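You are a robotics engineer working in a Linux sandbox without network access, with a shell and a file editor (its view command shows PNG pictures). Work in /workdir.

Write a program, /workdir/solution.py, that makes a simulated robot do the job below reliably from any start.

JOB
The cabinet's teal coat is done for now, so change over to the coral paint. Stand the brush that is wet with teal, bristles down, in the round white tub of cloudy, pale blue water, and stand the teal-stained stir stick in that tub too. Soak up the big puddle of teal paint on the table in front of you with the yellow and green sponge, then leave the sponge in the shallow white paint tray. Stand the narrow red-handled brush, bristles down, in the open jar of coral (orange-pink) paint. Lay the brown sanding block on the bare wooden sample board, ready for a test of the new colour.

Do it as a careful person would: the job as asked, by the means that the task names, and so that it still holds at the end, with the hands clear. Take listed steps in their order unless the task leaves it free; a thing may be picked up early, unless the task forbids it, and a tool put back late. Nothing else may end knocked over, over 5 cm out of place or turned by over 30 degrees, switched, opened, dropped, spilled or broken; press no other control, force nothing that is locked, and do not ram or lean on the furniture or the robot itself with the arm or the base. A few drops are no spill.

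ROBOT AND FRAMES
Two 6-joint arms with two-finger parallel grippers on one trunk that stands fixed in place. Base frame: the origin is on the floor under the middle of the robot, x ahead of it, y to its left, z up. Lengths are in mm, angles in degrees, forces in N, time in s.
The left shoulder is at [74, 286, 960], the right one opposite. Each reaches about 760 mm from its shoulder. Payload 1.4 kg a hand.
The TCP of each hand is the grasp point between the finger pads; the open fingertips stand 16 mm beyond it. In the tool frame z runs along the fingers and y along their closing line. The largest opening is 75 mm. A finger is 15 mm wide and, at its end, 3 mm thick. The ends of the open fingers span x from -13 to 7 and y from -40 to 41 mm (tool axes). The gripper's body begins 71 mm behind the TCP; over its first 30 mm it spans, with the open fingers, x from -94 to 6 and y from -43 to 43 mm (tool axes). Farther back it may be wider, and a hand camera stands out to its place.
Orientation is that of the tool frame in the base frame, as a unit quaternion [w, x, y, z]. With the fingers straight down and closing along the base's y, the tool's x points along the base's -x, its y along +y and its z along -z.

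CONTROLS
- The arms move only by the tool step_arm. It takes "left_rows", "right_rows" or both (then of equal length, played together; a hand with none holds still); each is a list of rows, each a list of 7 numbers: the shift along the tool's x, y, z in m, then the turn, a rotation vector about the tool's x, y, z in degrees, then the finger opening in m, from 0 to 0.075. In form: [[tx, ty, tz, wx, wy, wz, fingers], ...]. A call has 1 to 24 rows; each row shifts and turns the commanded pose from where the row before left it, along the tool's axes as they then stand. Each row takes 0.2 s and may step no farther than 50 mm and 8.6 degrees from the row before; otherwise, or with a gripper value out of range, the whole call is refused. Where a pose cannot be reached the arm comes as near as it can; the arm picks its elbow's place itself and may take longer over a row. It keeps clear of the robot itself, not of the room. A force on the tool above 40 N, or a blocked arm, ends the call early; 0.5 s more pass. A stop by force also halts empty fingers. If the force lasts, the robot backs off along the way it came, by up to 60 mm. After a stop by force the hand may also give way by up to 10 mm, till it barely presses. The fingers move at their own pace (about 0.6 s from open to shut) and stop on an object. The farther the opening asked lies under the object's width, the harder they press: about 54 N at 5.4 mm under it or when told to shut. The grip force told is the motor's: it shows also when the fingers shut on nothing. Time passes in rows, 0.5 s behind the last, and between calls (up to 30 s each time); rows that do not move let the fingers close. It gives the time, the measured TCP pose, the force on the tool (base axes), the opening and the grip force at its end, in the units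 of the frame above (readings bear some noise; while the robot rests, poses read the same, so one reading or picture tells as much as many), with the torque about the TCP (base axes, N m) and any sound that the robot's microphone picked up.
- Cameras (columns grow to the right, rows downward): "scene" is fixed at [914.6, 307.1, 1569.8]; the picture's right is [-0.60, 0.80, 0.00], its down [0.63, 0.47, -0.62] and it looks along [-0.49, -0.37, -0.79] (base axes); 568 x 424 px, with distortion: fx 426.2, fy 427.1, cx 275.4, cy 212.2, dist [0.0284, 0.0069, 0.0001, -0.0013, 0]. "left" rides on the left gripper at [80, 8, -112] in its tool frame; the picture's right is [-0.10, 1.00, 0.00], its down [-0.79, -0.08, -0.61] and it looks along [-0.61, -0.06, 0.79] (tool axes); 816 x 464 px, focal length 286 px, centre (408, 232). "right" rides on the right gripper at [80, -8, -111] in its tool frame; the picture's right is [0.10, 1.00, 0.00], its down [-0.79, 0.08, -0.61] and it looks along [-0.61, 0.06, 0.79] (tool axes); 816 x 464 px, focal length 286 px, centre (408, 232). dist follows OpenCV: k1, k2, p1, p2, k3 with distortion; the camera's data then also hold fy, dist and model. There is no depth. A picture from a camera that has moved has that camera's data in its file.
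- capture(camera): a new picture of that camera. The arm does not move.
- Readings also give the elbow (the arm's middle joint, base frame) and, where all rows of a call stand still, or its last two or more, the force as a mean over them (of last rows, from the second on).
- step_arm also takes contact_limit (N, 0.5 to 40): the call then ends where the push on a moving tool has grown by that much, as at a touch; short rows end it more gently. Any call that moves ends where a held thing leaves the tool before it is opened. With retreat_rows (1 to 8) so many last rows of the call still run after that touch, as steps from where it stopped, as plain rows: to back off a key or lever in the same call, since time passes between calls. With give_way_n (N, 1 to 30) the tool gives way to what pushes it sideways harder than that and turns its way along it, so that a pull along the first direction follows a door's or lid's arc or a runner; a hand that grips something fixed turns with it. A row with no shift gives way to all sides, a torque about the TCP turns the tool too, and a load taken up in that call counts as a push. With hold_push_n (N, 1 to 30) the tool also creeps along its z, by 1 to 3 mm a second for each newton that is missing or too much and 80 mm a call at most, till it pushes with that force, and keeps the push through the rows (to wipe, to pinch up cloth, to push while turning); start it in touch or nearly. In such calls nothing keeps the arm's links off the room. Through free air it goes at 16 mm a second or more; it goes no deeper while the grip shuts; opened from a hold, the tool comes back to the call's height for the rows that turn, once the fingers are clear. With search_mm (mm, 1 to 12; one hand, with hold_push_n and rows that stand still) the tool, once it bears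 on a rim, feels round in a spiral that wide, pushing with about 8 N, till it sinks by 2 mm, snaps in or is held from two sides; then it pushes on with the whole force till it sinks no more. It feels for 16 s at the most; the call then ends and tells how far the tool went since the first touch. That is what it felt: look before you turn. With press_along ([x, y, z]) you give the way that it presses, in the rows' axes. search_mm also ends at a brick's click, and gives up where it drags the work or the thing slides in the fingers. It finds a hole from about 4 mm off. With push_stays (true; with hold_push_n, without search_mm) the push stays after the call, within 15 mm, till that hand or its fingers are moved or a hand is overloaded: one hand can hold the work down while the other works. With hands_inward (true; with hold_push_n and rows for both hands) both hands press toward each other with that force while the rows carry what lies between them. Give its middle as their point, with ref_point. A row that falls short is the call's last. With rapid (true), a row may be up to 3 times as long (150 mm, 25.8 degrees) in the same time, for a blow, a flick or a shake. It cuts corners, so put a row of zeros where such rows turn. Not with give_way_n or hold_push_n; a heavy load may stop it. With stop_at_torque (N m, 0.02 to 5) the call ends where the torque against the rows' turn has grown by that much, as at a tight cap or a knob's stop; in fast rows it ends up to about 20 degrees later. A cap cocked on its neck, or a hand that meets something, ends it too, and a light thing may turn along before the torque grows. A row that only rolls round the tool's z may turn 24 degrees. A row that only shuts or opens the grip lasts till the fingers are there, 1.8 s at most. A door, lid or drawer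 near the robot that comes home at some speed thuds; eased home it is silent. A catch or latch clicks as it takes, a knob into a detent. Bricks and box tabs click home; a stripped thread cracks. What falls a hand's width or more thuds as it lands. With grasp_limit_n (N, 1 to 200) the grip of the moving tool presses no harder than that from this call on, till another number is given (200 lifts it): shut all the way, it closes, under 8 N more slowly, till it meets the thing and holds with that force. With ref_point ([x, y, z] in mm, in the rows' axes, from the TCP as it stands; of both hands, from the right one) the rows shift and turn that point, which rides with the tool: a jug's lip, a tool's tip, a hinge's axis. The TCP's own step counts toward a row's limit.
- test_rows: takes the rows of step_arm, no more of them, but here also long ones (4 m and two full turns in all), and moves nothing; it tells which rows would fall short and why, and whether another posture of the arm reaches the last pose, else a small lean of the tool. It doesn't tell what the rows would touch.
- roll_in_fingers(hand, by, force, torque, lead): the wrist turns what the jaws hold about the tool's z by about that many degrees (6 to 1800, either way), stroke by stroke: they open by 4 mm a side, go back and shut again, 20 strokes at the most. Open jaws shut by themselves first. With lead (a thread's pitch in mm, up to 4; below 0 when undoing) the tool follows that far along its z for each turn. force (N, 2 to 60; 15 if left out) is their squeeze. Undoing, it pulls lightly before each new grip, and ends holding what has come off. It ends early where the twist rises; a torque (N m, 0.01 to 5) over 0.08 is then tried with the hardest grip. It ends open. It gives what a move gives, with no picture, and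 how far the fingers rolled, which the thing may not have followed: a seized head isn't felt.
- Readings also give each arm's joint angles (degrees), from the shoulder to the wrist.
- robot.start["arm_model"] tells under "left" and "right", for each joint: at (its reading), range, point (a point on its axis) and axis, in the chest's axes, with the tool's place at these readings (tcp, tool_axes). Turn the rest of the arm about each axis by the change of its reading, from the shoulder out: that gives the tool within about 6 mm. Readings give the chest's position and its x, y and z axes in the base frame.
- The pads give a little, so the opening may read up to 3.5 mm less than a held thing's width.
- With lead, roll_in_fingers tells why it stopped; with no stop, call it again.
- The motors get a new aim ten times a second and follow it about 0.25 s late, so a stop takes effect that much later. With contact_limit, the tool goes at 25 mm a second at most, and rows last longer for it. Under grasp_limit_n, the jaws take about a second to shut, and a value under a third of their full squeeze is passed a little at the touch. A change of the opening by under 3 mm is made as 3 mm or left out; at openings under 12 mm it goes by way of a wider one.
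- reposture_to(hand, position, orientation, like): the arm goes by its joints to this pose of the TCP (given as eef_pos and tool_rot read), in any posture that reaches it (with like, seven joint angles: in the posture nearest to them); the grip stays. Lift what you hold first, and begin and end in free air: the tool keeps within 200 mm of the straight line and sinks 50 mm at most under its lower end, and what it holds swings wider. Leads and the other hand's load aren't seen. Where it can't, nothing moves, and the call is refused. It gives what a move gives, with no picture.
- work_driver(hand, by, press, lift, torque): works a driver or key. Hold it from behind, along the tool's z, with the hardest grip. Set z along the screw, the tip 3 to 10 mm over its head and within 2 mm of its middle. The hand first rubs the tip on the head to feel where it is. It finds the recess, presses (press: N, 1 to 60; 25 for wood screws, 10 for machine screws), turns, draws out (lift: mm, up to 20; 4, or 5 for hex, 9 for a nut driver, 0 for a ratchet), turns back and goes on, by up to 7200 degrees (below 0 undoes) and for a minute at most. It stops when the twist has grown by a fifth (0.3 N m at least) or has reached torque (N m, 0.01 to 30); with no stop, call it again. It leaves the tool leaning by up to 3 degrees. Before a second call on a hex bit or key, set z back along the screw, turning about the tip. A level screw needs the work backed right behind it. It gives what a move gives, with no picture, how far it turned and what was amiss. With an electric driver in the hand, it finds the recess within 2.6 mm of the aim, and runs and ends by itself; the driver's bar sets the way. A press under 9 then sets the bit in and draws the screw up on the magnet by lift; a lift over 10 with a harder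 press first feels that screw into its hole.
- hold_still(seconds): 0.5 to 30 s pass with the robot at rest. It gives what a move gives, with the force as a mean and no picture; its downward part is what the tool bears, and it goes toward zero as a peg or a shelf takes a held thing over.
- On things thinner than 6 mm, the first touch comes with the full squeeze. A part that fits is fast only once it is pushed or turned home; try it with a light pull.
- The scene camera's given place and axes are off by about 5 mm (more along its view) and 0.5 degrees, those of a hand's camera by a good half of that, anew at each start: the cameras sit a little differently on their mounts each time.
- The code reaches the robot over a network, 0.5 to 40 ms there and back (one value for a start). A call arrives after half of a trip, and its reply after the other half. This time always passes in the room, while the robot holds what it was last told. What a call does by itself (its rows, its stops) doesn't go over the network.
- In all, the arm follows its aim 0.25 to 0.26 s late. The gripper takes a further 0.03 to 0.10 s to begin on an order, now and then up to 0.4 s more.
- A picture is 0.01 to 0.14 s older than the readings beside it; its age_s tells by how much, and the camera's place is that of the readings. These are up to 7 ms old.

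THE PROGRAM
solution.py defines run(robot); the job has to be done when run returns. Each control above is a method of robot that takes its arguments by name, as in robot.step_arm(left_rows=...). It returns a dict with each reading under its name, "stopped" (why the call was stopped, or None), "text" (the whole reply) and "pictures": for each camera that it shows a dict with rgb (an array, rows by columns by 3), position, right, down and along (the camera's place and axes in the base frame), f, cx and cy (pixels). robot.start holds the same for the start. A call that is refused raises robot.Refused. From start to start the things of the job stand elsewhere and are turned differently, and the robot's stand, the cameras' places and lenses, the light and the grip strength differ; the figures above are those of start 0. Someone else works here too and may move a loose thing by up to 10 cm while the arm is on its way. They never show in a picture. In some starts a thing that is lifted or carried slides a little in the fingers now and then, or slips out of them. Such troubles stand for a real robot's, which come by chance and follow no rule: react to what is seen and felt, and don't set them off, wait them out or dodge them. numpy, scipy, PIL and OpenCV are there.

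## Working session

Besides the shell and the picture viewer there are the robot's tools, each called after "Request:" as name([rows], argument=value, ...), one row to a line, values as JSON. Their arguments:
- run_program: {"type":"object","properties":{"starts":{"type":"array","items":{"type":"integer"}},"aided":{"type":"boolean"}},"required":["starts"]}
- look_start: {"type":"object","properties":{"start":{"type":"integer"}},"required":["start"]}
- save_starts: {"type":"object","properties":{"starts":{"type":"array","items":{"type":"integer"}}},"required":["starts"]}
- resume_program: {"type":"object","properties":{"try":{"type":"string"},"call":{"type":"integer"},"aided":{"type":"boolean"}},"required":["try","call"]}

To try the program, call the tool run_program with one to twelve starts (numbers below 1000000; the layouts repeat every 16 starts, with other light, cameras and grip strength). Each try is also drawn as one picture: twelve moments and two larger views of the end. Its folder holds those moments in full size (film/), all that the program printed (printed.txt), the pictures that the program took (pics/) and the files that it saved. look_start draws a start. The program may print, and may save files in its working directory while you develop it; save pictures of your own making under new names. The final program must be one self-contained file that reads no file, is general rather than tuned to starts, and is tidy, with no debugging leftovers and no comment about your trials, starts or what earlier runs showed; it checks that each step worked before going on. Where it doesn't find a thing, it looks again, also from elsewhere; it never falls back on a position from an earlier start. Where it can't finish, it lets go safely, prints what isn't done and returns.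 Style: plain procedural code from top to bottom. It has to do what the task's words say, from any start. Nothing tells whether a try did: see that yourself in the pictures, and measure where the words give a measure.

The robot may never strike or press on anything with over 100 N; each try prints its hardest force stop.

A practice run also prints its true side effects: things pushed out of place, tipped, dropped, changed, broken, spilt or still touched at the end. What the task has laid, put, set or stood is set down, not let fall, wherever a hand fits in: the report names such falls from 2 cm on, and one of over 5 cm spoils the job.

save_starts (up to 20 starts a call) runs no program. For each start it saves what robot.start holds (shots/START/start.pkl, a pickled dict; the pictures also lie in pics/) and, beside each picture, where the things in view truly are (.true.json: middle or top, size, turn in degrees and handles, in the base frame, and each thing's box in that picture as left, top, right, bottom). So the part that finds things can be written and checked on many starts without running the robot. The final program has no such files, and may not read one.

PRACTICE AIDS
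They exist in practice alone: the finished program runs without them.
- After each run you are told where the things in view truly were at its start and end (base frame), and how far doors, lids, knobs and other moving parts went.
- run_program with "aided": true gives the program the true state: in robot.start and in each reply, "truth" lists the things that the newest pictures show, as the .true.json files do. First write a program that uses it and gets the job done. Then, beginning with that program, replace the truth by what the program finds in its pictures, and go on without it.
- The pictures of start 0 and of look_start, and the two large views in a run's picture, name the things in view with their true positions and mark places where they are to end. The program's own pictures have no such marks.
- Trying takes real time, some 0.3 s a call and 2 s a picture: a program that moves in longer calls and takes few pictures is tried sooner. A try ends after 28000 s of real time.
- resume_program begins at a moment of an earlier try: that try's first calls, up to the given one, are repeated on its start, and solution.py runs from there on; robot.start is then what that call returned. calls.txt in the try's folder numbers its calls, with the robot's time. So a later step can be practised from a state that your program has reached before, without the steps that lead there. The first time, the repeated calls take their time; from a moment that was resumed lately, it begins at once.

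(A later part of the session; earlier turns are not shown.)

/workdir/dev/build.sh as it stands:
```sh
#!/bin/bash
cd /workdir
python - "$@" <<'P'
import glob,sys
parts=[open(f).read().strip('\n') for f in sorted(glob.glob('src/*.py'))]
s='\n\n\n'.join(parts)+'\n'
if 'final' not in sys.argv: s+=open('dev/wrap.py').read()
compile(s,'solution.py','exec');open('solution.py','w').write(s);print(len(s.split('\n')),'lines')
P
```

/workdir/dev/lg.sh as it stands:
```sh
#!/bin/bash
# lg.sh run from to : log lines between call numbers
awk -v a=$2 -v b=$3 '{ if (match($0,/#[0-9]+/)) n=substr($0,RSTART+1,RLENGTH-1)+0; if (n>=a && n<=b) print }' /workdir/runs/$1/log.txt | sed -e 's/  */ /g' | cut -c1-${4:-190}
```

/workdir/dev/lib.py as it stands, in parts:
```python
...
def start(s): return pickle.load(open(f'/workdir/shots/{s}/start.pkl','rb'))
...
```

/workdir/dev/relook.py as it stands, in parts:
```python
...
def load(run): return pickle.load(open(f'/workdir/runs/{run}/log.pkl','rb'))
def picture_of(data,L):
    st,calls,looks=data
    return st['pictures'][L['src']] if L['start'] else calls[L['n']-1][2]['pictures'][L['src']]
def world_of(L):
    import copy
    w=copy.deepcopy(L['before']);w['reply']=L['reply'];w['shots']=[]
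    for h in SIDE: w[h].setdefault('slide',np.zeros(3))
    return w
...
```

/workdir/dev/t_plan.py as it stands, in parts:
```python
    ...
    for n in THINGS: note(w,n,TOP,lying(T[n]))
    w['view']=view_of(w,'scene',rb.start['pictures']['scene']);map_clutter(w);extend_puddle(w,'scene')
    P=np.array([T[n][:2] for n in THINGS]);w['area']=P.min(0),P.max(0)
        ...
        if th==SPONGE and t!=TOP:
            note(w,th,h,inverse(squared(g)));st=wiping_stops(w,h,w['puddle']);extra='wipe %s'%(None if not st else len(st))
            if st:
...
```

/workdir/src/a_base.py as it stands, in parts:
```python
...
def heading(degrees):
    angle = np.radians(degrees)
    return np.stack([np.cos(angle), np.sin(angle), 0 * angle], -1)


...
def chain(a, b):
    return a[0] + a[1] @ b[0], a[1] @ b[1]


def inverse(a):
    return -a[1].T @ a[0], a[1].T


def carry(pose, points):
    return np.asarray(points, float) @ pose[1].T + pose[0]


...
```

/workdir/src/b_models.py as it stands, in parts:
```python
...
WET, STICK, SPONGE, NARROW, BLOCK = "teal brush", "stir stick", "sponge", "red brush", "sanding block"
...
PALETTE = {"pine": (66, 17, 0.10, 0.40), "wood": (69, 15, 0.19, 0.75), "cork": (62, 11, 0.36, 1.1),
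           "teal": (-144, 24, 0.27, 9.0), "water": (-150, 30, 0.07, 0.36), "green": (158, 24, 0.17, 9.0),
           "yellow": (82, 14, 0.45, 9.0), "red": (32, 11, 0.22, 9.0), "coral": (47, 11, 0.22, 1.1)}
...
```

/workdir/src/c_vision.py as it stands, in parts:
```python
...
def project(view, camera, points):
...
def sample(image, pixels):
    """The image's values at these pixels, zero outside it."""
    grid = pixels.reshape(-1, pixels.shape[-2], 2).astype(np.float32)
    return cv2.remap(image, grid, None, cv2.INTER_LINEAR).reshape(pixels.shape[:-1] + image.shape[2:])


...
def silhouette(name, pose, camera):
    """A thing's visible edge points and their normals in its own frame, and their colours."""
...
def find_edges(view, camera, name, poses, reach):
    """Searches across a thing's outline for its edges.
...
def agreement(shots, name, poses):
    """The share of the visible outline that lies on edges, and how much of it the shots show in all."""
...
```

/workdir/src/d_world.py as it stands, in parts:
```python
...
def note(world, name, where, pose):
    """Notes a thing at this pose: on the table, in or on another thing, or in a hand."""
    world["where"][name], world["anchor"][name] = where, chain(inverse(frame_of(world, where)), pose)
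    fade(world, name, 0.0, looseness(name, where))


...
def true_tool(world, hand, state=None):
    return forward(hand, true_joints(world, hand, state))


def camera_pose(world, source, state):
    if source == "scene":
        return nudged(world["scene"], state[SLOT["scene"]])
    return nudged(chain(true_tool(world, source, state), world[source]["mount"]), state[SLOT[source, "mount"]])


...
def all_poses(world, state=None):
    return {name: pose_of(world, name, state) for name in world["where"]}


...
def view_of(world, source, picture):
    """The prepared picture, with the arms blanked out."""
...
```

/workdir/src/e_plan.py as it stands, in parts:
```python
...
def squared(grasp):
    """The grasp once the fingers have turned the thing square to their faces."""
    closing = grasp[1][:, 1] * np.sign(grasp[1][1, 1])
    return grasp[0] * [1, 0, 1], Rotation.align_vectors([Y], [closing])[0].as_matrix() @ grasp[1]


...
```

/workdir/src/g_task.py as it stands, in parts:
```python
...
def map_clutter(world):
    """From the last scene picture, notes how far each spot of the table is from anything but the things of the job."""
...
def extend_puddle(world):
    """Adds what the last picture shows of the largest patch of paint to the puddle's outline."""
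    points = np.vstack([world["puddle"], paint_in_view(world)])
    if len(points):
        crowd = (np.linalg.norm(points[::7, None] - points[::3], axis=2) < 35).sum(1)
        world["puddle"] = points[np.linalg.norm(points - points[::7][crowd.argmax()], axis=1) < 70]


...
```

```bash
cd /workdir; export OMP_NUM_THREADS=1; python - <<'P'
s=open('dev/t_plan.py').read()
s=s.replace("w['view']=view_of(w,'scene',rb.start['pictures']['scene']);map_clutter(w);extend_puddle(w,'scene')","w['shots']=[(view_of(w,'scene',rb.start['pictures']['scene']),w['scene'])];map_clutter(w);extend_puddle(w)")
s=s.replace("note(w,th,h,inverse(squared(g)))","note(w,th,h,chain(true_tool(w,h),inverse(squared(g))))")
open('dev/t_plan.py','w').write(s)
P
(timeout 550 python dev/t_plan.py 0 8 > dev/a.txt 2>&1 & timeout 550 python dev/t_plan.py 8 16 > dev/b.txt 2>&1; wait); cat dev/a.txt dev/b.txt
```

```text
0 teal  -> tub r 0.7 (0.0+0.4) x-50 f-1 p90 r0 op51 to 29 lean 38 spin 0  0s
0 stir  -> tub r 3.0 (0.4+2.3) x-55 f-1 p102 r0 op44 to -45 lean 10 spin 0  1s
0 spong -> tray r 5.3 (3.0+0.8) x24 f-1 p62 r0 op75  wipe 5 cover 1.00 n1035 3s
0 red b -> cora l 0.4 (0.1+0.1) x-35 f-1 p102 r0 op42 to -60 lean 38 spin 0  0s
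0 sandi -> samp l 4.2 (0.1+3.3) x0 f-1 p52 r0 op75   15s
1 teal  -> tub r 1.4 (0.0+1.1) x-50 f-1 p90 r0 op51 to -45 lean 34 spin -60  1s
1 spong -> tabl r 0.0 (0.2+3.7) x0 f-1 p62 r0 op75 [ 540. -120.  150.]  2s
1 stir  -> tub r 2.7 (0.2+2.2) x-55 f-1 p102 r0 op44 to 29 lean 10 spin 0  1s
1 spong -> tray r 2.0 (0.1+1.0) x0 f-1 p52 r0 op75  wipe 5 cover 1.00 n675 2s
1 red b -> cora l 0.3 (0.0+0.1) x-35 f-1 p90 r0 op42 to -75 lean 38 spin 0  0s
1 sandi -> samp l 2.9 (0.1+2.0) x0 f1 p52 r0 op75   7s
2 teal  -> tub r 1.5 (0.1+1.2) x-50 f-1 p90 r0 op51 to -45 lean 34 spin -60  2s
2 stir  -> tub r 3.2 (0.3+2.6) x-55 f-1 p102 r0 op44 to -135 lean 10 spin 180  1s
2 spong -> tray r 4.0 (0.6+1.6) x24 f-1 p46 r0 op75  wipe 5 cover 1.00 n746 3s
2 red b -> cora l 1.2 (0.1+0.2) x-35 f-1 p75 r0 op42 to -75 lean 38 spin 0  0s
2 sandi -> samp l 11.1 (2.4+6.5) x34 f-1 p41 r0 op75   29s
3 teal  -> tub r 1.5 (0.0+1.3) x-50 f-1 p90 r0 op51 to -30 lean 34 spin -60  1s
3 stir  -> tub r 2.4 (0.1+1.6) x-55 f-1 p112 r0 op44 to -119 lean 10 spin -180  1s
3 spong -> tray r 2.0 (0.1+1.0) x0 f-1 p52 r0 op75  wipe 5 cover 1.00 n1054 2s
3 red b -> cora l 0.9 (0.1+0.6) x-35 f-1 p90 r0 op42 to -90 lean 33 spin -30  1s
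3 sandi -> samp l 1.9 (0.0+1.2) x0 f-1 p62 r0 op75   6s
4 teal  -> tub r 1.5 (0.0+1.3) x-50 f-1 p90 r0 op51 to -59 lean 35 spin -90  2s
4 stir  -> tub r 5.1 (1.8+1.1) x-83 f-1 p102 r0 op36 to -149 lean 10 spin 180  1s
4 spong -> tray r 2.5 (0.1+1.1) x12 f-1 p52 r0 op75  wipe 5 cover 1.00 n1070 2s
4 red b -> cora l 0.3 (0.0+0.1) x-35 f-1 p90 r0 op42 to -75 lean 38 spin 0  0s
4 sandi -> samp l 3.1 (0.3+2.0) x0 f1 p52 r0 op75   8s
5 teal  -> tub r 1.9 (0.0+1.6) x-50 f-1 p90 r0 op51 to -30 lean 34 spin -60  3s
5 stir  -> tub r 3.5 (1.1+2.2) x-55 f-1 p102 r0 op44 to -135 lean 10 spin 180  1s
5 spong -> tray r 8.5 (2.8+1.7) x24 f-1 p45 r-9 op75  wipe 5 cover 1.00 n1038 3s
5 red b -> cora l 1.1 (0.0+0.9) x-35 f-1 p90 r0 op42 to -120 lean 32 spin -60  1s
5 sandi -> samp l 5.4 (0.6+2.7) x-34 f1 p46 r0 op75   10s
6 teal  -> tub r 1.3 (0.0+1.1) x-50 f-1 p90 r0 op51 to 105 lean 34 spin 59  1s
6 stir  -> tub r 1.6 (0.1+1.2) x-55 f-1 p102 r0 op44 to -165 lean 10 spin 180  0s
6 spong -> tray r 2.9 (0.9+1.2) x0 f1 p52 r0 op75  wipe 5 cover 1.00 n1005 2s
6 red b -> cora l 0.3 (0.0+0.0) x-35 f-1 p90 r0 op42 to -75 lean 38 spin 0  0s
6 sandi -> samp l 2.6 (0.1+1.6) x0 f1 p52 r0 op75   5s
7 teal  -> tub r 1.6 (0.0+1.4) x-50 f-1 p90 r0 op51 to -30 lean 34 spin -29  1s
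7 stir  -> tub r 7.5 (0.4+4.2) x-55 f1 p50 r0 op44 to -105 lean 10 spin 180  1s
7 spong -> tray r 2.1 (0.1+1.1) x0 f-1 p52 r0 op75  wipe 5 cover 1.00 n1040 2s
7 red b -> cora l 1.2 (0.0+0.9) x-35 f-1 p90 r0 op42 to -120 lean 32 spin -60  1s
7 sandi -> samp l 2.3 (0.1+1.3) x0 f1 p52 r0 op75   3s
8 teal  -> tub r 1.3 (0.0+1.0) x-50 f-1 p90 r0 op51 to 74 lean 34 spin 30  1s
8 stir  -> tub r 3.0 (0.2+1.5) x-70 f-1 p102 r0 op44 to -15 lean 10 spin 0  1s
8 spong -> tray r 2.0 (0.1+1.0) x0 f-1 p52 r0 op75  wipe 5 cover 1.00 n996 2s
8 red b -> cora l 1.0 (0.7+0.0) x-35 f-1 p102 r0 op42 to -75 lean 38 spin 0  1s
8 sandi -> samp l 3.6 (0.6+2.1) x0 f-1 p46 r0 op75   6s
9 teal  -> tub r 1.4 (0.0+1.2) x-50 f-1 p90 r0 op51 to -14 lean 34 spin -29  1s
9 stir  -> tub r 3.2 (0.4+2.5) x-55 f-1 p102 r0 op44 to 60 lean 10 spin 0  1s
9 spong -> tray r 2.1 (0.1+1.2) x0 f-1 p52 r0 op75  wipe 5 cover 1.00 n1034 2s
9 red b -> cora l 1.4 (0.6+0.6) x-35 f-1 p90 r0 op42 to -120 lean 33 spin -29  1s
9 sandi -> samp l 2.6 (0.1+1.6) x0 f-1 p52 r0 op75   4s
10 teal  -> tub r 2.3 (0.0+2.0) x-50 f-1 p90 r0 op51 to -59 lean 34 spin -60  4s
10 stir  -> tabl r 0.0 (0.0+2.2) x-55 f1 p90 r0 op44 [ 441. -365.  -90.]  2s
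10 stir  -> tub r 1.9 (0.0+1.6) x-55 f-1 p102 r0 op44 to -149 lean 10 spin 180  0s
10 spong -> tray r 3.7 (0.6+1.4) x24 f-1 p46 r0 op75  wipe 5 cover 1.00 n926 2s
10 red b -> cora l 1.1 (0.2+0.8) x-35 f-1 p90 r0 op42 to -120 lean 32 spin -60  1s
10 sandi -> samp l 5.8 (0.6+3.2) x34 f-1 p46 r0 op75   13s
11 teal  -> tub r 1.1 (0.1+0.8) x-50 f-1 p90 r0 op51 to 45 lean 34 spin 30  1s
11 stir  -> tub r 2.3 (0.0+2.0) x-55 f-1 p102 r0 op44 to -30 lean 10 spin 0  0s
11 spong -> tray r 1.8 (0.3+0.9) x0 f-1 p62 r0 op75  wipe 5 cover 1.00 n1070 2s
11 red b -> cora l 0.4 (0.1+0.1) x-35 f-1 p90 r0 op42 to -45 lean 38 spin 0  0s
11 sandi -> samp l 2.3 (0.2+1.2) x0 f1 p52 r0 op75   5s
12 teal  -> tub r 1.0 (0.0+0.8) x-50 f-1 p90 r0 op51 to 74 lean 34 spin 30  1s
12 stir  -> tub r 1.4 (0.0+1.1) x-55 f-1 p102 r0 op44 to 165 lean 10 spin -180  0s
12 spong -> tray r 4.1 (2.7+0.7) x0 f1 p62 r0 op75  wipe 5 cover 1.00 n526 2s
12 red b -> cora l 0.3 (0.1+0.0) x-35 f-1 p90 r0 op42 to -75 lean 38 spin 0  0s
12 sandi -> samp l 3.4 (0.6+2.0) x0 f-1 p52 r0 op75   11s
13 teal  -> tub r 1.3 (0.0+1.0) x-50 f-1 p90 r0 op51 to -45 lean 34 spin -60  1s
13 stir  -> tub r 3.3 (0.2+1.0) x-83 f-1 p102 r0 op44 to -135 lean 10 spin 180  1s
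13 spong -> tray r 2.1 (0.3+0.9) x0 f-1 p52 r0 op75  wipe 5 cover 1.00 n1047 3s
13 red b -> cora l 0.3 (0.0+0.1) x-35 f-1 p90 r0 op42 to -60 lean 38 spin 0  0s
13 sandi -> samp l 2.6 (0.1+1.7) x0 f1 p52 r0 op75   3s
14 teal  -> tub r 1.6 (0.0+1.3) x-50 f-1 p90 r0 op51 to 120 lean 34 spin 59  3s
14 spong -> tabl r 0.0 (2.6+3.6) x0 f-1 p90 r0 op75 [ 431. -248.  -90.]  3s
14 stir  -> tub r 3.3 (1.0+2.0) x-55 f-1 p102 r0 op44 to -149 lean 10 spin 180  1s
14 spong -> tray r 2.0 (0.1+1.0) x0 f-1 p52 r0 op75  wipe 5 cover 1.00 n704 3s
14 red b -> cora l 0.8 (0.0+0.6) x-35 f-1 p90 r0 op42 to -105 lean 33 spin -29  1s
14 sandi -> samp l 4.3 (0.6+2.1) x-18 f1 p46 r0 op75   16s
15 teal  -> tub r 1.3 (0.0+1.0) x-50 f-1 p90 r0 op51 to 90 lean 34 spin 30  1s
15 stir  -> tub r 4.1 (0.8+1.2) x-83 f-1 p102 r0 op44 to 0 lean 10 spin 0  0s
15 spong -> tray r 2.0 (0.2+1.0) x0 f-1 p52 r0 op75  wipe 5 cover 1.00 n794 3s
15 red b -> cora l 0.3 (0.0+0.0) x-35 f-1 p90 r0 op42 to -75 lean 38 spin 0  0s
15 sandi -> samp l 2.5 (0.2+1.5) x0 f1 p52 r0 op75   4s
```

```bash
cd /workdir; dev/build.sh
```

```text
1723 lines
```

Request:
run_program(starts=[0,1,2,3,10,14], aided=true)

```text
start 0: the program ran to its end; ended at 371 s after 209 calls; force stops 0; side effects: none; picture: runs/014_start0/film.png
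truly, at the start (base frame, mm): wet paint brush middle [330.0, -281.0, 727.0], turned -84.0 degrees; brush water tub middle [549.0, -131.0, 770.0], turned 1.0 degrees; used stir stick middle [430.0, -330.0, 722.0], turned -90.0 degrees; wax sponge middle [512.0, -274.0, 736.0]; white paint tray middle [620.0, -290.0, 730.0], turned -90.0 degrees; sanding block middle [427.0, 129.0, 735.0], turned 79.0 degrees; bare sample board middle [669.0, 210.0, 727.0], turned -68.0 degrees; narrow paint brush middle [357.0, 166.0, 725.0], turned -89.0 degrees; coral paint jar middle [406.0, -32.0, 754.0], turned -94.0 degrees
truly, at the end (base frame, mm): wet paint brush middle [583.0, -112.0, 814.0], turned -151.0 degrees; brush water tub middle [549.0, -131.0, 770.0], turned 1.0 degrees; used stir stick middle [583.0, -164.0, 813.0], turned 132.0 degrees; wax sponge middle [620.0, -292.0, 740.0]; white paint tray middle [620.0, -290.0, 730.0], turned -90.0 degrees; sanding block middle [671.0, 205.0, 749.0], turned 141.0 degrees; bare sample board middle [669.0, 210.0, 727.0], turned -68.0 degrees; narrow paint brush middle [404.0, -80.0, 811.0], turned 87.0 degrees; coral paint jar middle [406.0, -32.0, 754.0], turned -94.0 degrees; coral paint jar lid middle [400.0, 700.0, 727.0], turned -90.0 degrees
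truly, parts that move: hair dryer switch slides from 0 (shut) to 26 (open) mm: -0 at the start, -0 to -0 on the way, -0 at the end; mirror door turns from 0 (shut) to 120 (open) degrees: 0 at the start, 0 to 0 on the way, 0 at the end
LEFT [3, 0] 3028

start 1: the program ran to its end; ended at 448 s after 252 calls; force stops 0; side effects: none; picture: runs/014_start1/film.png
truly, at the start (base frame, mm): wet paint brush middle [400.0, -238.0, 727.0], turned -90.0 degrees; brush water tub middle [653.0, -48.0, 770.0], turned 176.0 degrees; used stir stick middle [480.0, -280.0, 722.0], turned -90.0 degrees; wax sponge middle [540.0, -230.0, 736.0]; white paint tray middle [668.0, -255.0, 730.0], turned 89.0 degrees; sanding block middle [499.0, 249.0, 735.0], turned -90.0 degrees; bare sample board middle [676.0, 150.0, 727.0], turned 178.0 degrees; narrow paint brush middle [428.0, 311.0, 725.0], turned -97.0 degrees; coral paint jar middle [495.0, 65.0, 754.0], turned -30.0 degrees
truly, at the end (base frame, mm): wet paint brush middle [695.0, -62.0, 820.0], turned 162.0 degrees; brush water tub middle [653.0, -48.0, 770.0], turned 176.0 degrees; used stir stick middle [639.0, -91.0, 811.0], turned 49.0 degrees; wax sponge middle [668.0, -254.0, 740.0]; white paint tray middle [669.0, -255.0, 730.0], turned 89.0 degrees; sanding block middle [672.0, 151.0, 749.0], turned -2.0 degrees; bare sample board middle [676.0, 150.0, 727.0], turned 178.0 degrees; narrow paint brush middle [508.0, 18.0, 810.0], turned 105.0 degrees; coral paint jar middle [495.0, 65.0, 754.0], turned -30.0 degrees; coral paint jar lid middle [450.0, 750.0, 727.0], turned -90.0 degrees
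truly, parts that move: hair dryer switch slides from 0 (shut) to 26 (open) mm: -0 at the start, -0 to -0 on the way, -0 at the end
LEFT [4, 0] 2230
the sanding block needs another grasp

start 2: the program ran to its end; ended at 369 s after 226 calls; force stops 0; side effects: none; picture: runs/014_start2/film.png
truly, at the start (base frame, mm): wet paint brush middle [450.0, -238.0, 727.0], turned -90.0 degrees; brush water tub middle [680.0, -22.0, 770.0], turned 70.0 degrees; used stir stick middle [511.0, -337.0, 722.0], turned 81.0 degrees; wax sponge middle [594.0, -224.0, 736.0]; white paint tray middle [731.0, -267.0, 730.0], turned -86.0 degrees; sanding block middle [559.0, 344.0, 735.0], turned -102.0 degrees; bare sample board middle [770.0, 189.0, 727.0], turned 108.0 degrees; narrow paint brush middle [509.0, 155.0, 725.0], turned 174.0 degrees; coral paint jar middle [515.0, 24.0, 754.0], turned -129.0 degrees
truly, at the end (base frame, mm): wet paint brush middle [709.0, -57.0, 821.0], turned 130.0 degrees; brush water tub middle [680.0, -22.0, 770.0], turned 70.0 degrees; used stir stick middle [645.0, -49.0, 809.0], turned 8.0 degrees; wax sponge middle [594.0, -224.0, 736.0]; white paint tray middle [731.0, -267.0, 730.0], turned -86.0 degrees; sanding block middle [762.0, 216.0, 749.0], turned -171.0 degrees; bare sample board middle [770.0, 189.0, 727.0], turned 108.0 degrees; narrow paint brush middle [521.0, -25.0, 811.0], turned 97.0 degrees; coral paint jar middle [515.0, 24.0, 754.0], turned -129.0 degrees
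truly, parts that move: hair dryer switch slides from 0 (shut) to 26 (open) mm: -0 at the start, -0 to -0 on the way, -0 at the end
the teal brush needs another grasp
the sponge isn't where it was
the sponge isn't where it was
the sponge isn't where it was
the sponge isn't where it was
the sponge isn't where it was
the sponge isn't where it was
the sponge isn't where it was
the sponge isn't where it was
Not done: the sponge isn't at the tray.

start 3: the program ran to its end; ended at 362 s after 208 calls; force stops 0; side effects: none; picture: runs/014_start3/film.png
truly, at the start (base frame, mm): wet paint brush middle [400.0, -238.0, 727.0], turned -90.0 degrees; brush water tub middle [645.0, -77.0, 770.0], turned -88.0 degrees; used stir stick middle [468.0, -278.0, 722.0], turned 84.0 degrees; wax sponge middle [530.0, -232.0, 736.0]; white paint tray middle [670.0, -240.0, 730.0], turned -90.0 degrees; sanding block middle [469.0, 227.0, 735.0], turned 92.0 degrees; bare sample board middle [631.0, 260.0, 727.0], turned 177.0 degrees; narrow paint brush middle [400.0, 259.0, 725.0], turned -84.0 degrees; coral paint jar middle [666.0, 94.0, 754.0], turned -61.0 degrees
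truly, at the end (base frame, mm): wet paint brush middle [688.0, -92.0, 821.0], turned 160.0 degrees; brush water tub middle [645.0, -77.0, 770.0], turned -88.0 degrees; used stir stick middle [638.0, -121.0, 810.0], turned 69.0 degrees; wax sponge middle [669.0, -240.0, 740.0]; white paint tray middle [671.0, -240.0, 730.0], turned -90.0 degrees; sanding block middle [632.0, 262.0, 749.0], turned 178.0 degrees; bare sample board middle [631.0, 260.0, 727.0], turned 177.0 degrees; narrow paint brush middle [680.0, 44.0, 812.0], turned 105.0 degrees; coral paint jar middle [666.0, 94.0, 754.0], turned -61.0 degrees; coral paint jar lid middle [450.0, 750.0, 727.0], turned -90.0 degrees
truly, parts that move: hair dryer switch slides from 0 (shut) to 26 (open) mm: -0 at the start, -0 to -0 on the way, -0 at the end
LEFT [1, 0] 3078

start 10: the program ran to its end; ended at 436 s after 269 calls; force stops 0; side effects: none; picture: runs/014_start10/film.png
truly, at the start (base frame, mm): wet paint brush middle [450.0, -238.0, 727.0], turned -90.0 degrees; brush water tub middle [711.0, -98.0, 770.0], turned 176.0 degrees; used stir stick middle [479.0, -405.0, 722.0], turned 10.0 degrees; wax sponge middle [586.0, -277.0, 736.0]; white paint tray middle [720.0, -240.0, 730.0], turned -90.0 degrees; sanding block middle [552.0, 328.0, 735.0], turned -177.0 degrees; bare sample board middle [773.0, 225.0, 727.0], turned -13.0 degrees; narrow paint brush middle [421.0, 106.0, 725.0], turned 80.0 degrees; coral paint jar middle [681.0, 23.0, 754.0], turned 89.0 degrees
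truly, at the end (base frame, mm): wet paint brush middle [673.0, -75.0, 824.0], turned -30.0 degrees; brush water tub middle [711.0, -98.0, 770.0], turned 176.0 degrees; used stir stick middle [672.0, -122.0, 812.0], turned 35.0 degrees; wax sponge middle [586.0, -277.0, 736.0]; white paint tray middle [720.0, -240.0, 730.0], turned -90.0 degrees; sanding block middle [744.0, 221.0, 749.0], turned 167.0 degrees; bare sample board middle [773.0, 225.0, 727.0], turned -13.0 degrees; narrow paint brush middle [638.0, 9.0, 820.0], turned 12.0 degrees; coral paint jar middle [681.0, 23.0, 754.0], turned 89.0 degrees
truly, parts that move: hair dryer switch slides from 0 (shut) to 26 (open) mm: -0 at the start, -0 to -0 on the way, -0 at the end
the teal brush needs another grasp
the sponge isn't where it was
the sponge isn't where it was
the sponge isn't where it was
the sponge isn't where it was
the sponge isn't where it was
the sponge isn't where it was
the sponge isn't where it was
the sponge isn't where it was
Not done: the sponge isn't at the tray.

start 14: the program ran to its end; ended at 445 s after 252 calls; force stops 0; side effects: none; picture: runs/014_start14/film.png
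truly, at the start (base frame, mm): wet paint brush middle [418.0, -225.0, 727.0], turned -107.0 degrees; brush water tub middle [721.0, -40.0, 770.0], turned 73.0 degrees; used stir stick middle [501.0, -328.0, 722.0], turned -92.0 degrees; wax sponge middle [560.0, -260.0, 736.0]; white paint tray middle [670.0, -240.0, 730.0], turned -90.0 degrees; sanding block middle [507.0, 221.0, 735.0], turned -84.0 degrees; bare sample board middle [708.0, 262.0, 727.0], turned -140.0 degrees; narrow paint brush middle [411.0, 214.0, 725.0], turned 105.0 degrees; coral paint jar middle [585.0, -54.0, 754.0], turned -109.0 degrees
truly, at the end (base frame, mm): wet paint brush middle [703.0, 1.0, 820.0], turned -66.0 degrees; brush water tub middle [721.0, -40.0, 770.0], turned 73.0 degrees; used stir stick middle [680.0, -59.0, 811.0], turned 46.0 degrees; wax sponge middle [671.0, -240.0, 740.0]; white paint tray middle [672.0, -240.0, 730.0], turned -90.0 degrees; sanding block middle [697.0, 252.0, 749.0], turned 20.0 degrees; bare sample board middle [708.0, 262.0, 727.0], turned -140.0 degrees; narrow paint brush middle [582.0, -102.0, 810.0], turned 87.0 degrees; coral paint jar middle [585.0, -53.0, 754.0], turned -108.0 degrees; coral paint jar lid middle [450.0, 750.0, 727.0], turned -90.0 degrees
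truly, parts that move: hair dryer switch slides from 0 (shut) to 26 (open) mm: -0 at the start, -0 to -0 on the way, -0 at the end; mirror door turns from 0 (shut) to 120 (open) degrees: 0 at the start, 0 to 0 on the way, 0 at the end
LEFT [12, 0] 2003
LEFT [0, 0] 2003
```

```bash
cd /workdir; grep -n '!!' runs/014_start*/log.txt | cut -c1-170 | head -80; grep -h END runs/014_start*/log.txt
```

```text
runs/014_start1/log.txt:377:  !!SETBACK #247 take the sanding block needs another grasp
runs/014_start10/log.txt:29:   !!MOVED call 11 teal brush [450.0, -238.0, 727.0] -> [452.0, -168.0, 727.0]
runs/014_start10/log.txt:34:  !!SETBACK #12 take the teal brush needs another grasp
runs/014_start10/log.txt:218:  !!SETBACK #133 take the sponge isn't where it was
runs/014_start10/log.txt:236:  !!SETBACK #141 take the sponge isn't where it was
runs/014_start10/log.txt:254:  !!SETBACK #149 take the sponge isn't where it was
runs/014_start10/log.txt:272:  !!SETBACK #157 take the sponge isn't where it was
runs/014_start10/log.txt:290:  !!SETBACK #165 take the sponge isn't where it was
runs/014_start10/log.txt:308:  !!SETBACK #173 take the sponge isn't where it was
runs/014_start10/log.txt:326:  !!SETBACK #181 take the sponge isn't where it was
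runs/014_start10/log.txt:344:  !!SETBACK #189 take the sponge isn't where it was
runs/014_start2/log.txt:28:   !!MOVED call 9 teal brush [450.0, -238.0, 727.0] -> [434.0, -163.0, 727.0]
runs/014_start2/log.txt:33:  !!SETBACK #10 take the teal brush needs another grasp
runs/014_start2/log.txt:169:  !!SETBACK #92 take the sponge isn't where it was
runs/014_start2/log.txt:187:  !!SETBACK #100 take the sponge isn't where it was
runs/014_start2/log.txt:205:  !!SETBACK #108 take the sponge isn't where it was
runs/014_start2/log.txt:223:  !!SETBACK #116 take the sponge isn't where it was
runs/014_start2/log.txt:241:  !!SETBACK #124 take the sponge isn't where it was
runs/014_start2/log.txt:259:  !!SETBACK #132 take the sponge isn't where it was
runs/014_start2/log.txt:277:  !!SETBACK #140 take the sponge isn't where it was
runs/014_start2/log.txt:295:  !!SETBACK #148 take the sponge isn't where it was
runs/014_start3/log.txt:292:     !!SLIDE 0.81 [ 3.9  5.2 -3.2]
END calls 209 real 918 cpu 79
END calls 252 real 1141 cpu 94
END calls 269 real 884 cpu 101
END calls 252 real 1618 cpu 99
END calls 226 real 799 cpu 94
END calls 208 real 899 cpu 76
```

View /workdir/runs/014_start0/film.png

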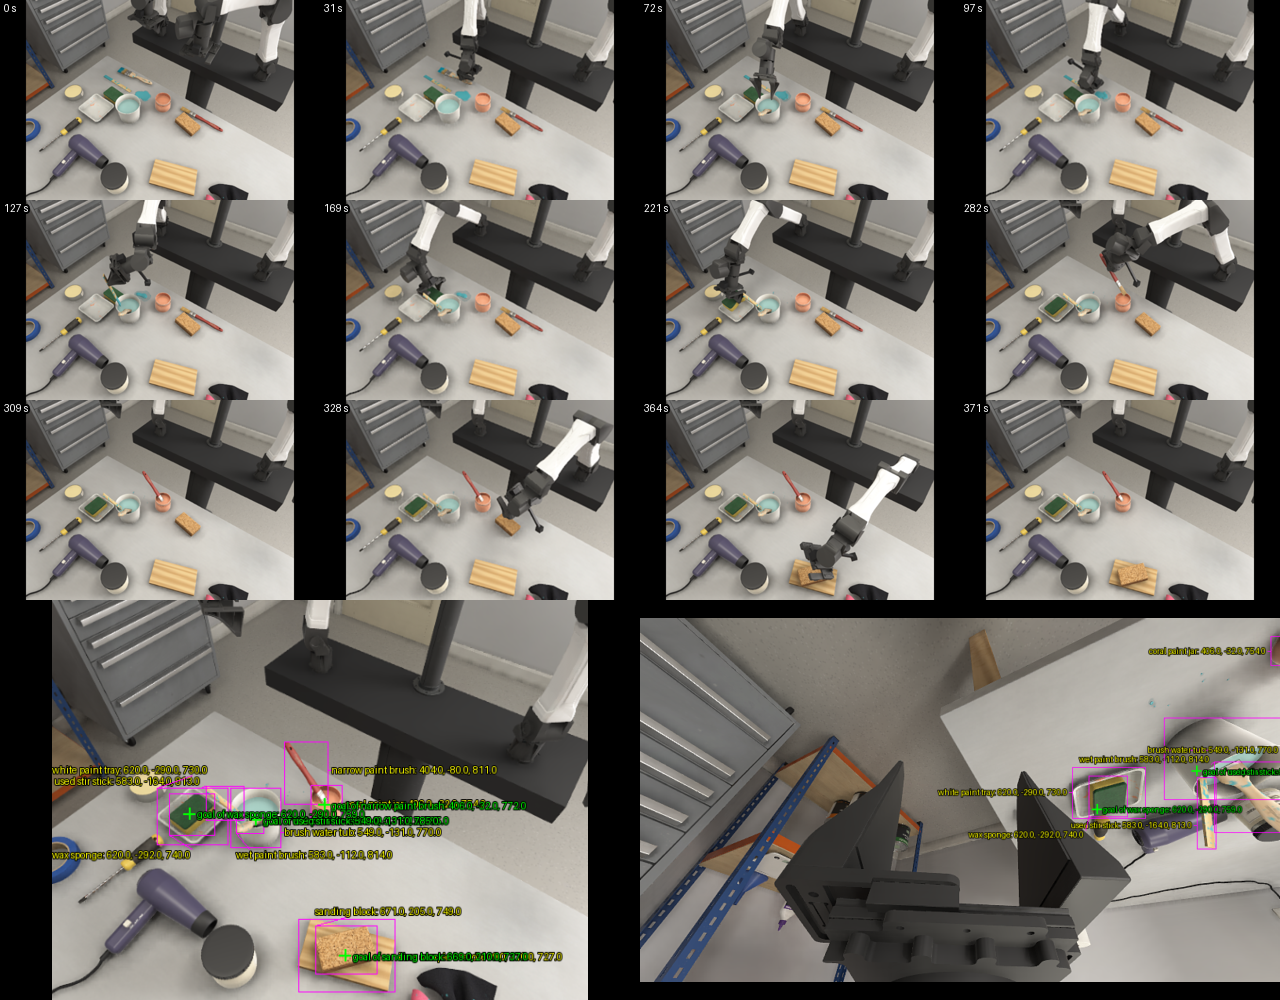

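```bash
cd /workdir; export OMP_NUM_THREADS=1; dev/lg.sh 014_start2 82 101; dev/lg.sh 014_start10 125 134; python dev/relook.py 014_start2 90,92
```

```text
 #82 t150 travel right to [ 230. -470. 1000.] err [-0.7 -0.9 2.4] 0.6deg op 42
 #83 t152 set_grip right 75.0 -> 74.8 0N
 #84 t152 look right spoe 1.00/1.0 tubb 0.67/0.3 tray 1.00/0.9
 suspects 0.78+0.62/1.0 y122 0.73+0.57/1.5 y134 0.73+0.67/1.3 y130 0.72+0.53/1.5 y125
 #85 t152 look left sank 1.00/1.0 samd 1.00/1.0 redh 0.87/1.0 tubb 0.70/0.3 corr 1.00/0.5
 ~ teal brush EST tub c[717, -43, 815] yaw 122 tilt 43 TRUE c[709, -57, 821] yaw 130.0 tilt 42 z [739.0, 903.0]
 suspects 0.44+0.59/1.5 y9 0.36+0.46/1.4 y-1 0.32+0.14/1.9 y-131 0.32+0.14/1.7 y-110
 #86 t152 look scene spoe 0.99/1.0 sank 1.00/0.9 samd 0.99/1.0 redh 1.00/1.0 tubb 0.77/0.6 corr 1.00/1.0 tray 1.00/0.9
 ~ stir stick EST tub c[649, -45, 809] yaw 9 tilt 71 TRUE c[645, -49, 809] yaw 8.0 tilt 123 z [724.0, 893.0]
 #86 t152 locate stir stick -> True
#86 t152 advance stir stick EST tub c[649, -45, 809] yaw 9 tilt 71 TRUE c[645, -49, 809] yaw 8.0 tilt 123 z [724.0, 893.0]
 #87 t152 look scene spoe 0.99/1.0 sank 1.00/0.9 samd 1.00/1.0 redh 1.00/1.0 tubb 0.80/0.6 corr 1.00/1.0 tray 1.00/0.9
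 ~ sponge EST table c[596, -221, 736] yaw 165 tilt 0 TRUE c[594, -224, 736] yaw None tilt None z 752.0
 #87 t152 locate sponge -> True
 #88 t152 look scene spoe 0.99/1.0 sank 1.00/0.9 samd 1.00/1.0 redh 1.00/1.0 tubb 0.80/0.6 corr 1.00/1.0 tray 1.00/0.9
 ~ tray EST table c[734, -263, 730] yaw 94 tilt 0 TRUE c[731, -267, 730] yaw -86.0 tilt 0 z [720.0, 740.0]
 #88 t152 locate tray -> True
 #88 t152 plan sponge -> ('sponge', 'tray', 'right')
 #89 t161 travel right to [ 573. -215. 847.] err [ 0.7 -0.7 1. ] 0.5deg op 75
 #90 t161 look right spoe 1.00/0.8 tubb 0.98/0.6 tray 0.95/0.9
 ~ sponge EST table c[596, -222, 736] yaw 166 tilt 0 TRUE c[594, -224, 736] yaw None tilt None z 752.0
 #91 t164 line right to [ 573. -216. 782.] err [-1.4 -1.1 -1.7] 0.7deg op 75
 search sponge -> None TRUE c[594, -224, 736] yaw None tilt None z 752.0
 #92 t164 look right spoe 0.33/1.0 tubb 0.64/0.7 tray 0.90/0.6
 ~ sponge EST table c[596, -221, 736] yaw 166 tilt 0 TRUE c[594, -224, 736] yaw None tilt None z 752.0
 !!SETBACK #92 take the sponge isn't where it was
 #93 t167 line right to [ 572. -215. 870.] err [-0.1 0.1 -2.3] 0.2deg op 75
#94 t168 withdraw -> None
 search sponge -> (array([ 597., -221., 736.]), 165) TRUE c[594, -224, 736] yaw None tilt None z 752.0
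 #95 t168 look scene sank 1.00/1.0 samd 1.00/1.0 redh 1.00/0.7 tubb 0.81/0.6 corr 0.81/0.4 tray 1.00/0.9 spoe 1.00/1.0
 ~ sponge EST table c[597, -221, 736] yaw 165 tilt 0 TRUE c[594, -224, 736] yaw None tilt None z 752.0
 #95 t168 locate sponge -> True
 #96 t168 look scene sank 1.00/1.0 samd 1.00/1.0 redh 1.00/0.7 tubb 0.80/0.6 corr 0.81/0.4 tray 1.00/0.9 spoe 1.00/1.0
 ~ tray EST table c[735, -263, 730] yaw 94 tilt 0 TRUE c[731, -267, 730] yaw -86.0 tilt 0 z [720.0, 740.0]
 #96 t168 locate tray -> True
 #96 t168 plan sponge -> ('sponge', 'tray', 'right')
 #97 t171 travel right to [ 574. -215. 847.] err [-1.7 0.6 -2.2] 0.6deg op 75
 #98 t171 look right tubb 0.98/0.7 tray 0.94/0.9 spoe 1.00/0.8
 ~ sponge EST table c[597, -222, 736] yaw 166 tilt 0 TRUE c[594, -224, 736] yaw None tilt None z 752.0
 #99 t174 line right to [ 574. -216. 782.] err [-1.7 -0.4 -1.4] 0.4deg op 75
 search sponge -> None TRUE c[594, -224, 736] yaw None tilt None z 752.0
 #100 t174 look right tubb 0.55/0.7 tray 0.89/0.6 spoe 0.16/1.0
 ~ sponge EST table c[597, -222, 736] yaw 166 tilt 0 TRUE c[594, -224, 736] yaw None tilt None z 752.0
 !!SETBACK #100 take the sponge isn't where it was
 #101 t177 line right to [ 572. -215. 870.] err [ 0.5 -0.2 -1.6] 0.4deg op 75
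 #125 t220 look right spoe 0.81/1.0 tubb 0.96/0.6 corr 1.00/0.5 tray 0.99/0.9
 suspects 0.60+0.51/1.2 y-31 0.59+0.31/1.3 y-52 0.58+0.24/1.1 y-42 0.56+0.35/1.2 y-21
 #126 t220 look left sank 0.89/1.0 samd 0.94/1.0 redh 0.87/0.8 corr 0.92/1.0
 ~ teal brush EST tub c[679, -68, 823] yaw -31 tilt 83 TRUE c[673, -75, 824] yaw -30.0 tilt 92 z [725.0, 923.0]
 suspects 0.69+0.41/2.0 y60 0.68+0.58/1.8 y42 0.67+0.54/1.9 y37 0.66+0.49/1.9 y44
 #127 t220 look scene spoe 0.99/1.0 sank 1.00/1.0 samd 0.96/1.0 redh 0.99/0.9 tubb 0.96/0.6 corr 0.77/1.0 tray 1.00/1.0
 ~ stir stick EST tub c[682, -115, 814] yaw 42 tilt 107 TRUE c[672, -122, 812] yaw 35.0 tilt 120 z [724.0, 900.0]
 #127 t220 locate stir stick -> True
#127 t220 advance stir stick EST tub c[682, -115, 814] yaw 42 tilt 107 TRUE c[672, -122, 812] yaw 35.0 tilt 120 z [724.0, 900.0]
 #128 t220 look scene spoe 1.00/1.0 sank 1.00/1.0 samd 0.97/1.0 redh 0.99/0.9 tubb 0.96/0.6 corr 0.79/1.0 tray 1.00/1.0
 ~ sponge EST table c[596, -270, 736] yaw 12 tilt 0 TRUE c[586, -277, 736] yaw None tilt None z 752.0
 #128 t220 locate sponge -> True
 #129 t220 look scene spoe 1.00/1.0 sank 1.00/1.0 samd 0.97/1.0 redh 0.99/0.9 tubb 0.96/0.6 corr 0.77/1.0 tray 1.00/1.0
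 ~ tray EST table c[729, -232, 730] yaw 91 tilt 0 TRUE c[720, -240, 730] yaw -90.0 tilt 0 z [720.0, 740.0]
 #129 t220 locate tray -> True
 #129 t220 plan sponge -> ('sponge', 'tray', 'right')
 #130 t229 travel right to [ 573. -275. 847.] err [0.8 1.2 1.5] 0.2deg op 75
 #131 t229 look right spoe 1.00/0.8 samd 0.93/0.5 tubb 1.00/0.3 corr 1.00/1.0 tray 0.78/0.9
 ~ sponge EST table c[596, -271, 736] yaw 12 tilt 0 TRUE c[586, -277, 736] yaw None tilt None z 752.0
 #132 t232 line right to [ 573. -276. 782.] err [-1.6 -0.4 -1.9] 0.5deg op 75
 search sponge -> None TRUE c[586, -277, 736] yaw None tilt None z 752.0
 #133 t232 look right spoe 0.28/1.0 samd 0.46/1.0 corr 0.85/1.0 tray 0.84/0.5
 ~ sponge EST table c[596, -271, 736] yaw 12 tilt 0 TRUE c[586, -277, 736] yaw None tilt None z 752.0
 !!SETBACK #133 take the sponge isn't where it was
 #134 t235 line right to [ 571. -276. 870.] err [-0.1 -0.5 -0.9] 0.6deg op 75
90 right ['sponge'] 0.4s spoe 1.00/0.8 tubb 0.98/0.6 tray 0.95/0.9
    sponge EST table c[596, -222, 736] yaw 166 tilt 0 TRUE c[594, -224, 736] yaw None tilt None
92 right ['sponge'] 0.4s spoe 0.33/1.0 tubb 0.64/0.7 tray 0.90/0.6
    sponge EST table c[596, -221, 736] yaw 166 tilt 0 TRUE c[594, -224, 736] yaw None tilt None
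```

View /workdir/dev/v.png

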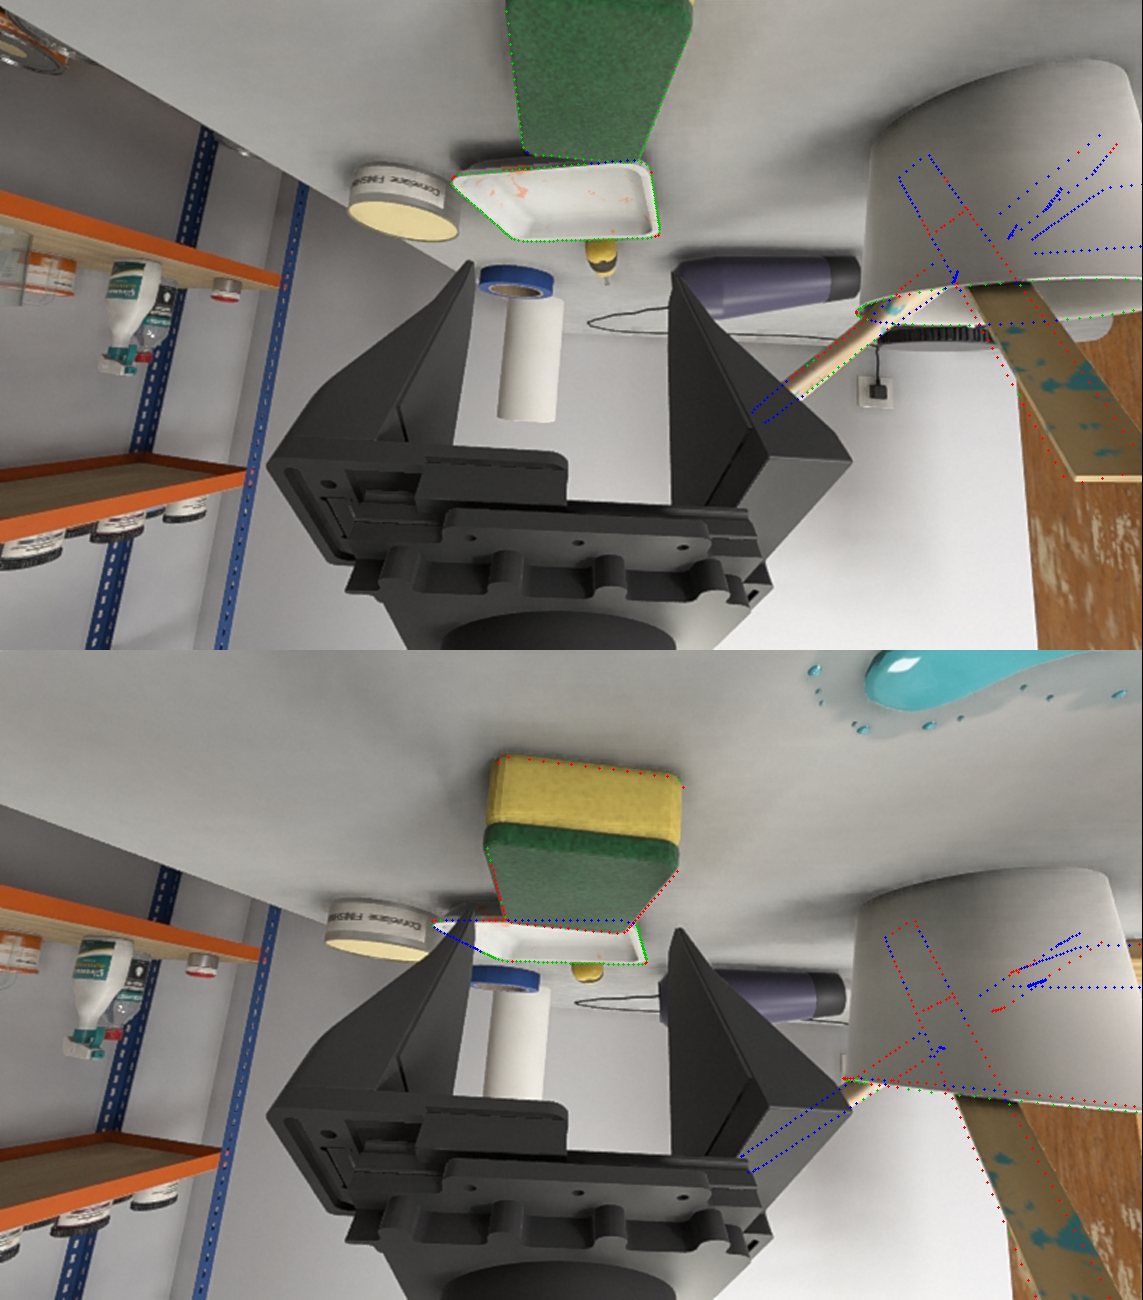

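```bash
cd /workdir; export OMP_NUM_THREADS=1; cat > dev/t1.py <<'P'
import sys
sys.argv=['x'];__name__='x'
exec(open('/workdir/dev/relook.py').read())
data=load('014_start2');L=[l for l in data[2] if l['n']==92][-1];w=world_of(L);pic=picture_of(data,L)
view=view_of(w,'right',pic);cam=camera_pose(w,'right',w['mean']);poses=all_poses(w)
P,ac,ed,found,vis=find_edges(view,cam,SPONGE,poses,8);u=project(view,cam,carry(poses[SPONGE],P));off=ed-(u*ac).sum(1)
cols=silhouette(SPONGE,poses[SPONGE],cam)[2]
for k in range(0,len(P),3):
    line=u[k]+np.arange(-8,9,2)[:,None]*ac[k]
    lv=sample(view['levels'],line[None])[0];t=heading(PALETTE[cols[k]][0])[:2]
    print(cols[k],P[k],'off %.1f'%off[k],found[k],'sig',(lv[:,1:]@t*100).round(),'map',(sample(view[cols[k]],line[None])[0]*10).round(),'L',(lv[:,0]*10).round())
print(np.linalg.norm(poses[SPONGE][0]-cam[0]),agreement([(view,cam)],SPONGE,poses))
P
python dev/t1.py
```

```text
green [39.5 32.  30. ] off 3.9 True sig [14. 14. 13. 13. 12. 10.  7.  2.  0.] map [10. 10. 10. 10. 10. 10.  2.  0.  0.] L [5. 5. 5. 5. 5. 4. 4. 7. 7.]
green [26. 32. 30.] off 3.3 False sig [12. 12. 12. 12. 11. 10.  6.  1.  0.] map [10. 10. 10. 10. 10.  7.  0.  0.  0.] L [5. 5. 5. 5. 5. 5. 6. 8. 8.]
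green [12.5 32.  30. ] off 2.9 False sig [12. 12. 11. 10. 10.  9.  4.  0. -0.] map [10. 10.  8.  6.  6.  4.  0.  0.  0.] L [6. 6. 6. 6. 5. 5. 6. 9. 9.]
green [-1. 32. 30.] off 2.9 False sig [11. 11. 10. 10. 10.  8.  4.  0. -0.] map [8. 7. 5. 4. 5. 3. 0. 0. 0.] L [6. 6. 6. 6. 6. 5. 4. 4. 4.]
green [-14.5  32.   30. ] off 2.2 False sig [11. 11. 11. 11. 11.  9.  4.  1.  0.] map [6. 6. 7. 7. 7. 2. 0. 0. 0.] L [6. 6. 6. 6. 6. 6. 3. 3. 3.]
green [-28.  32.  30.] off 3.0 False sig [10. 11. 10. 10. 10.  8.  2. -3. -5.] map [5. 5. 5. 5. 4. 0. 0. 0. 0.] L [6. 6. 6. 6. 6. 6. 4. 4. 4.]
green [-41.5  31.8  30. ] off 1.4 False sig [ 10.  10.  10.   9.   6.  -4. -10.  -7.  -1.] map [4. 4. 3. 2. 0. 0. 0. 0. 0.] L [ 6.  6.  6.  6.  6.  9. 12. 13. 14.]
green [-47.  21.  30.] off -0.2 False sig [10. 10. 10.  9.  5.  1.  1.  1.  1.] map [3. 4. 2. 1. 0. 0. 0. 0. 0.] L [ 6.  6.  6.  6.  9. 14. 14. 14. 14.]
green [-47.    7.5  30. ] off -0.0 False sig [11. 10. 10.  9.  5.  1.  0.  0.  1.] map [5. 4. 3. 1. 0. 0. 0. 0. 0.] L [ 6.  6.  6.  6.  9. 14. 14. 14. 13.]
green [-47.  -6.  30.] off -1.1 False sig [11. 12. 12. 10.  6.  2.  1.  1.  1.] map [7. 8. 7. 4. 0. 0. 0. 0. 0.] L [ 6.  6.  6.  6.  9. 13. 13. 13. 13.]
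green [-47.  -19.5  30. ] off -1.1 False sig [11. 11. 12. 10.  6.  1.  1.  1.  1.] map [5. 5. 5. 3. 0. 0. 0. 0. 0.] L [ 6.  6.  7.  6.  8. 13. 13. 12. 12.]
green [-42.9 -31.4  30. ] off -2.2 False sig [11. 11.  9.  5.  2.  1.  1.  0. -0.] map [4. 3. 0. 0. 0. 0. 0. 0. 0.] L [ 7.  7.  7. 11. 12. 12. 12. 11. 11.]
green [-29.4 -32.   30. ] off -3.6 False sig [11. 11. 10.  3.  0.  0. -0.  0.  0.] map [5. 5. 1. 0. 0. 0. 0. 0. 0.] L [ 6.  7.  7. 10. 11.  9.  8.  7.  8.]
green [-15.9 -32.   30. ] off -3.9 False sig [11. 11.  9.  3.  0. -0.  0.  0.  0.] map [7. 5. 0. 0. 0. 0. 0. 0. 0.] L [6. 6. 7. 9. 9. 9. 9. 9. 9.]
green [ -2.4 -32.   30. ] off -4.1 False sig [11. 10.  8.  3.  0.  0.  0. -0.  0.] map [7. 5. 0. 0. 0. 0. 0. 0. 0.] L [ 6.  6.  6.  9. 10. 10. 10. 10. 10.]
green [ 11.1 -32.   30. ] off -3.8 False sig [10. 10.  8.  3.  0.  0. -0.  0.  0.] map [6. 5. 0. 0. 0. 0. 0. 0. 0.] L [ 5.  5.  7. 10. 10. 10. 10. 11. 11.]
green [ 24.6 -32.   30. ] off -4.6 False sig [10.  9.  6.  2. -0. -0.  0.  0.  0.] map [10.  8.  0.  0.  0.  0.  0.  0.  0.] L [ 5.  5.  6. 10. 10. 10. 10. 11. 11.]
green [ 38.1 -32.   30. ] off -4.9 True sig [19. 15.  8.  2.  1.  0.  1.  1.  1.] map [10. 10.  1.  0.  0.  0.  0.  0.  0.] L [ 5.  6.  8. 11. 10. 10. 10. 10. 10.]
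yellow [ 42.5 -31.5   2. ] off -4.7 True sig [54. 48. 25.  5.  2.  2.  2.  3.  3.] map [10. 10.  0.  0.  0.  0.  0.  0.  0.] L [ 9.  9.  9.  9.  9.  9.  9. 10. 10.]
yellow [ 47.  -19.9   2. ] off 1.6 True sig [51. 50. 48. 45. 38. 21.  6.  2.  3.] map [10. 10. 10. 10. 10.  4.  0.  0.  0.] L [8. 8. 7. 7. 6. 5. 5. 6. 7.]
yellow [47.  -6.4  2. ] off 1.8 True sig [51. 50. 48. 44. 38. 22.  6.  2.  3.] map [10. 10. 10. 10. 10.  0.  0.  0.  0.] L [8. 8. 8. 7. 6. 5. 5. 6. 7.]
yellow [47.   7.1  2. ] off 2.2 True sig [50. 49. 47. 44. 38. 23.  6.  2.  2.] map [10. 10. 10. 10. 10.  4.  0.  0.  0.] L [8. 8. 8. 7. 6. 5. 5. 6. 6.]
yellow [47.  20.6  2. ] off 1.9 True sig [50. 49. 47. 43. 37. 23.  6.  2.  2.] map [10. 10. 10. 10. 10.  5.  0.  0.  0.] L [8. 8. 7. 7. 6. 5. 5. 6. 6.]
186.4183343616623 (np.float64(0.208955223880597), np.float64(1.0))
```

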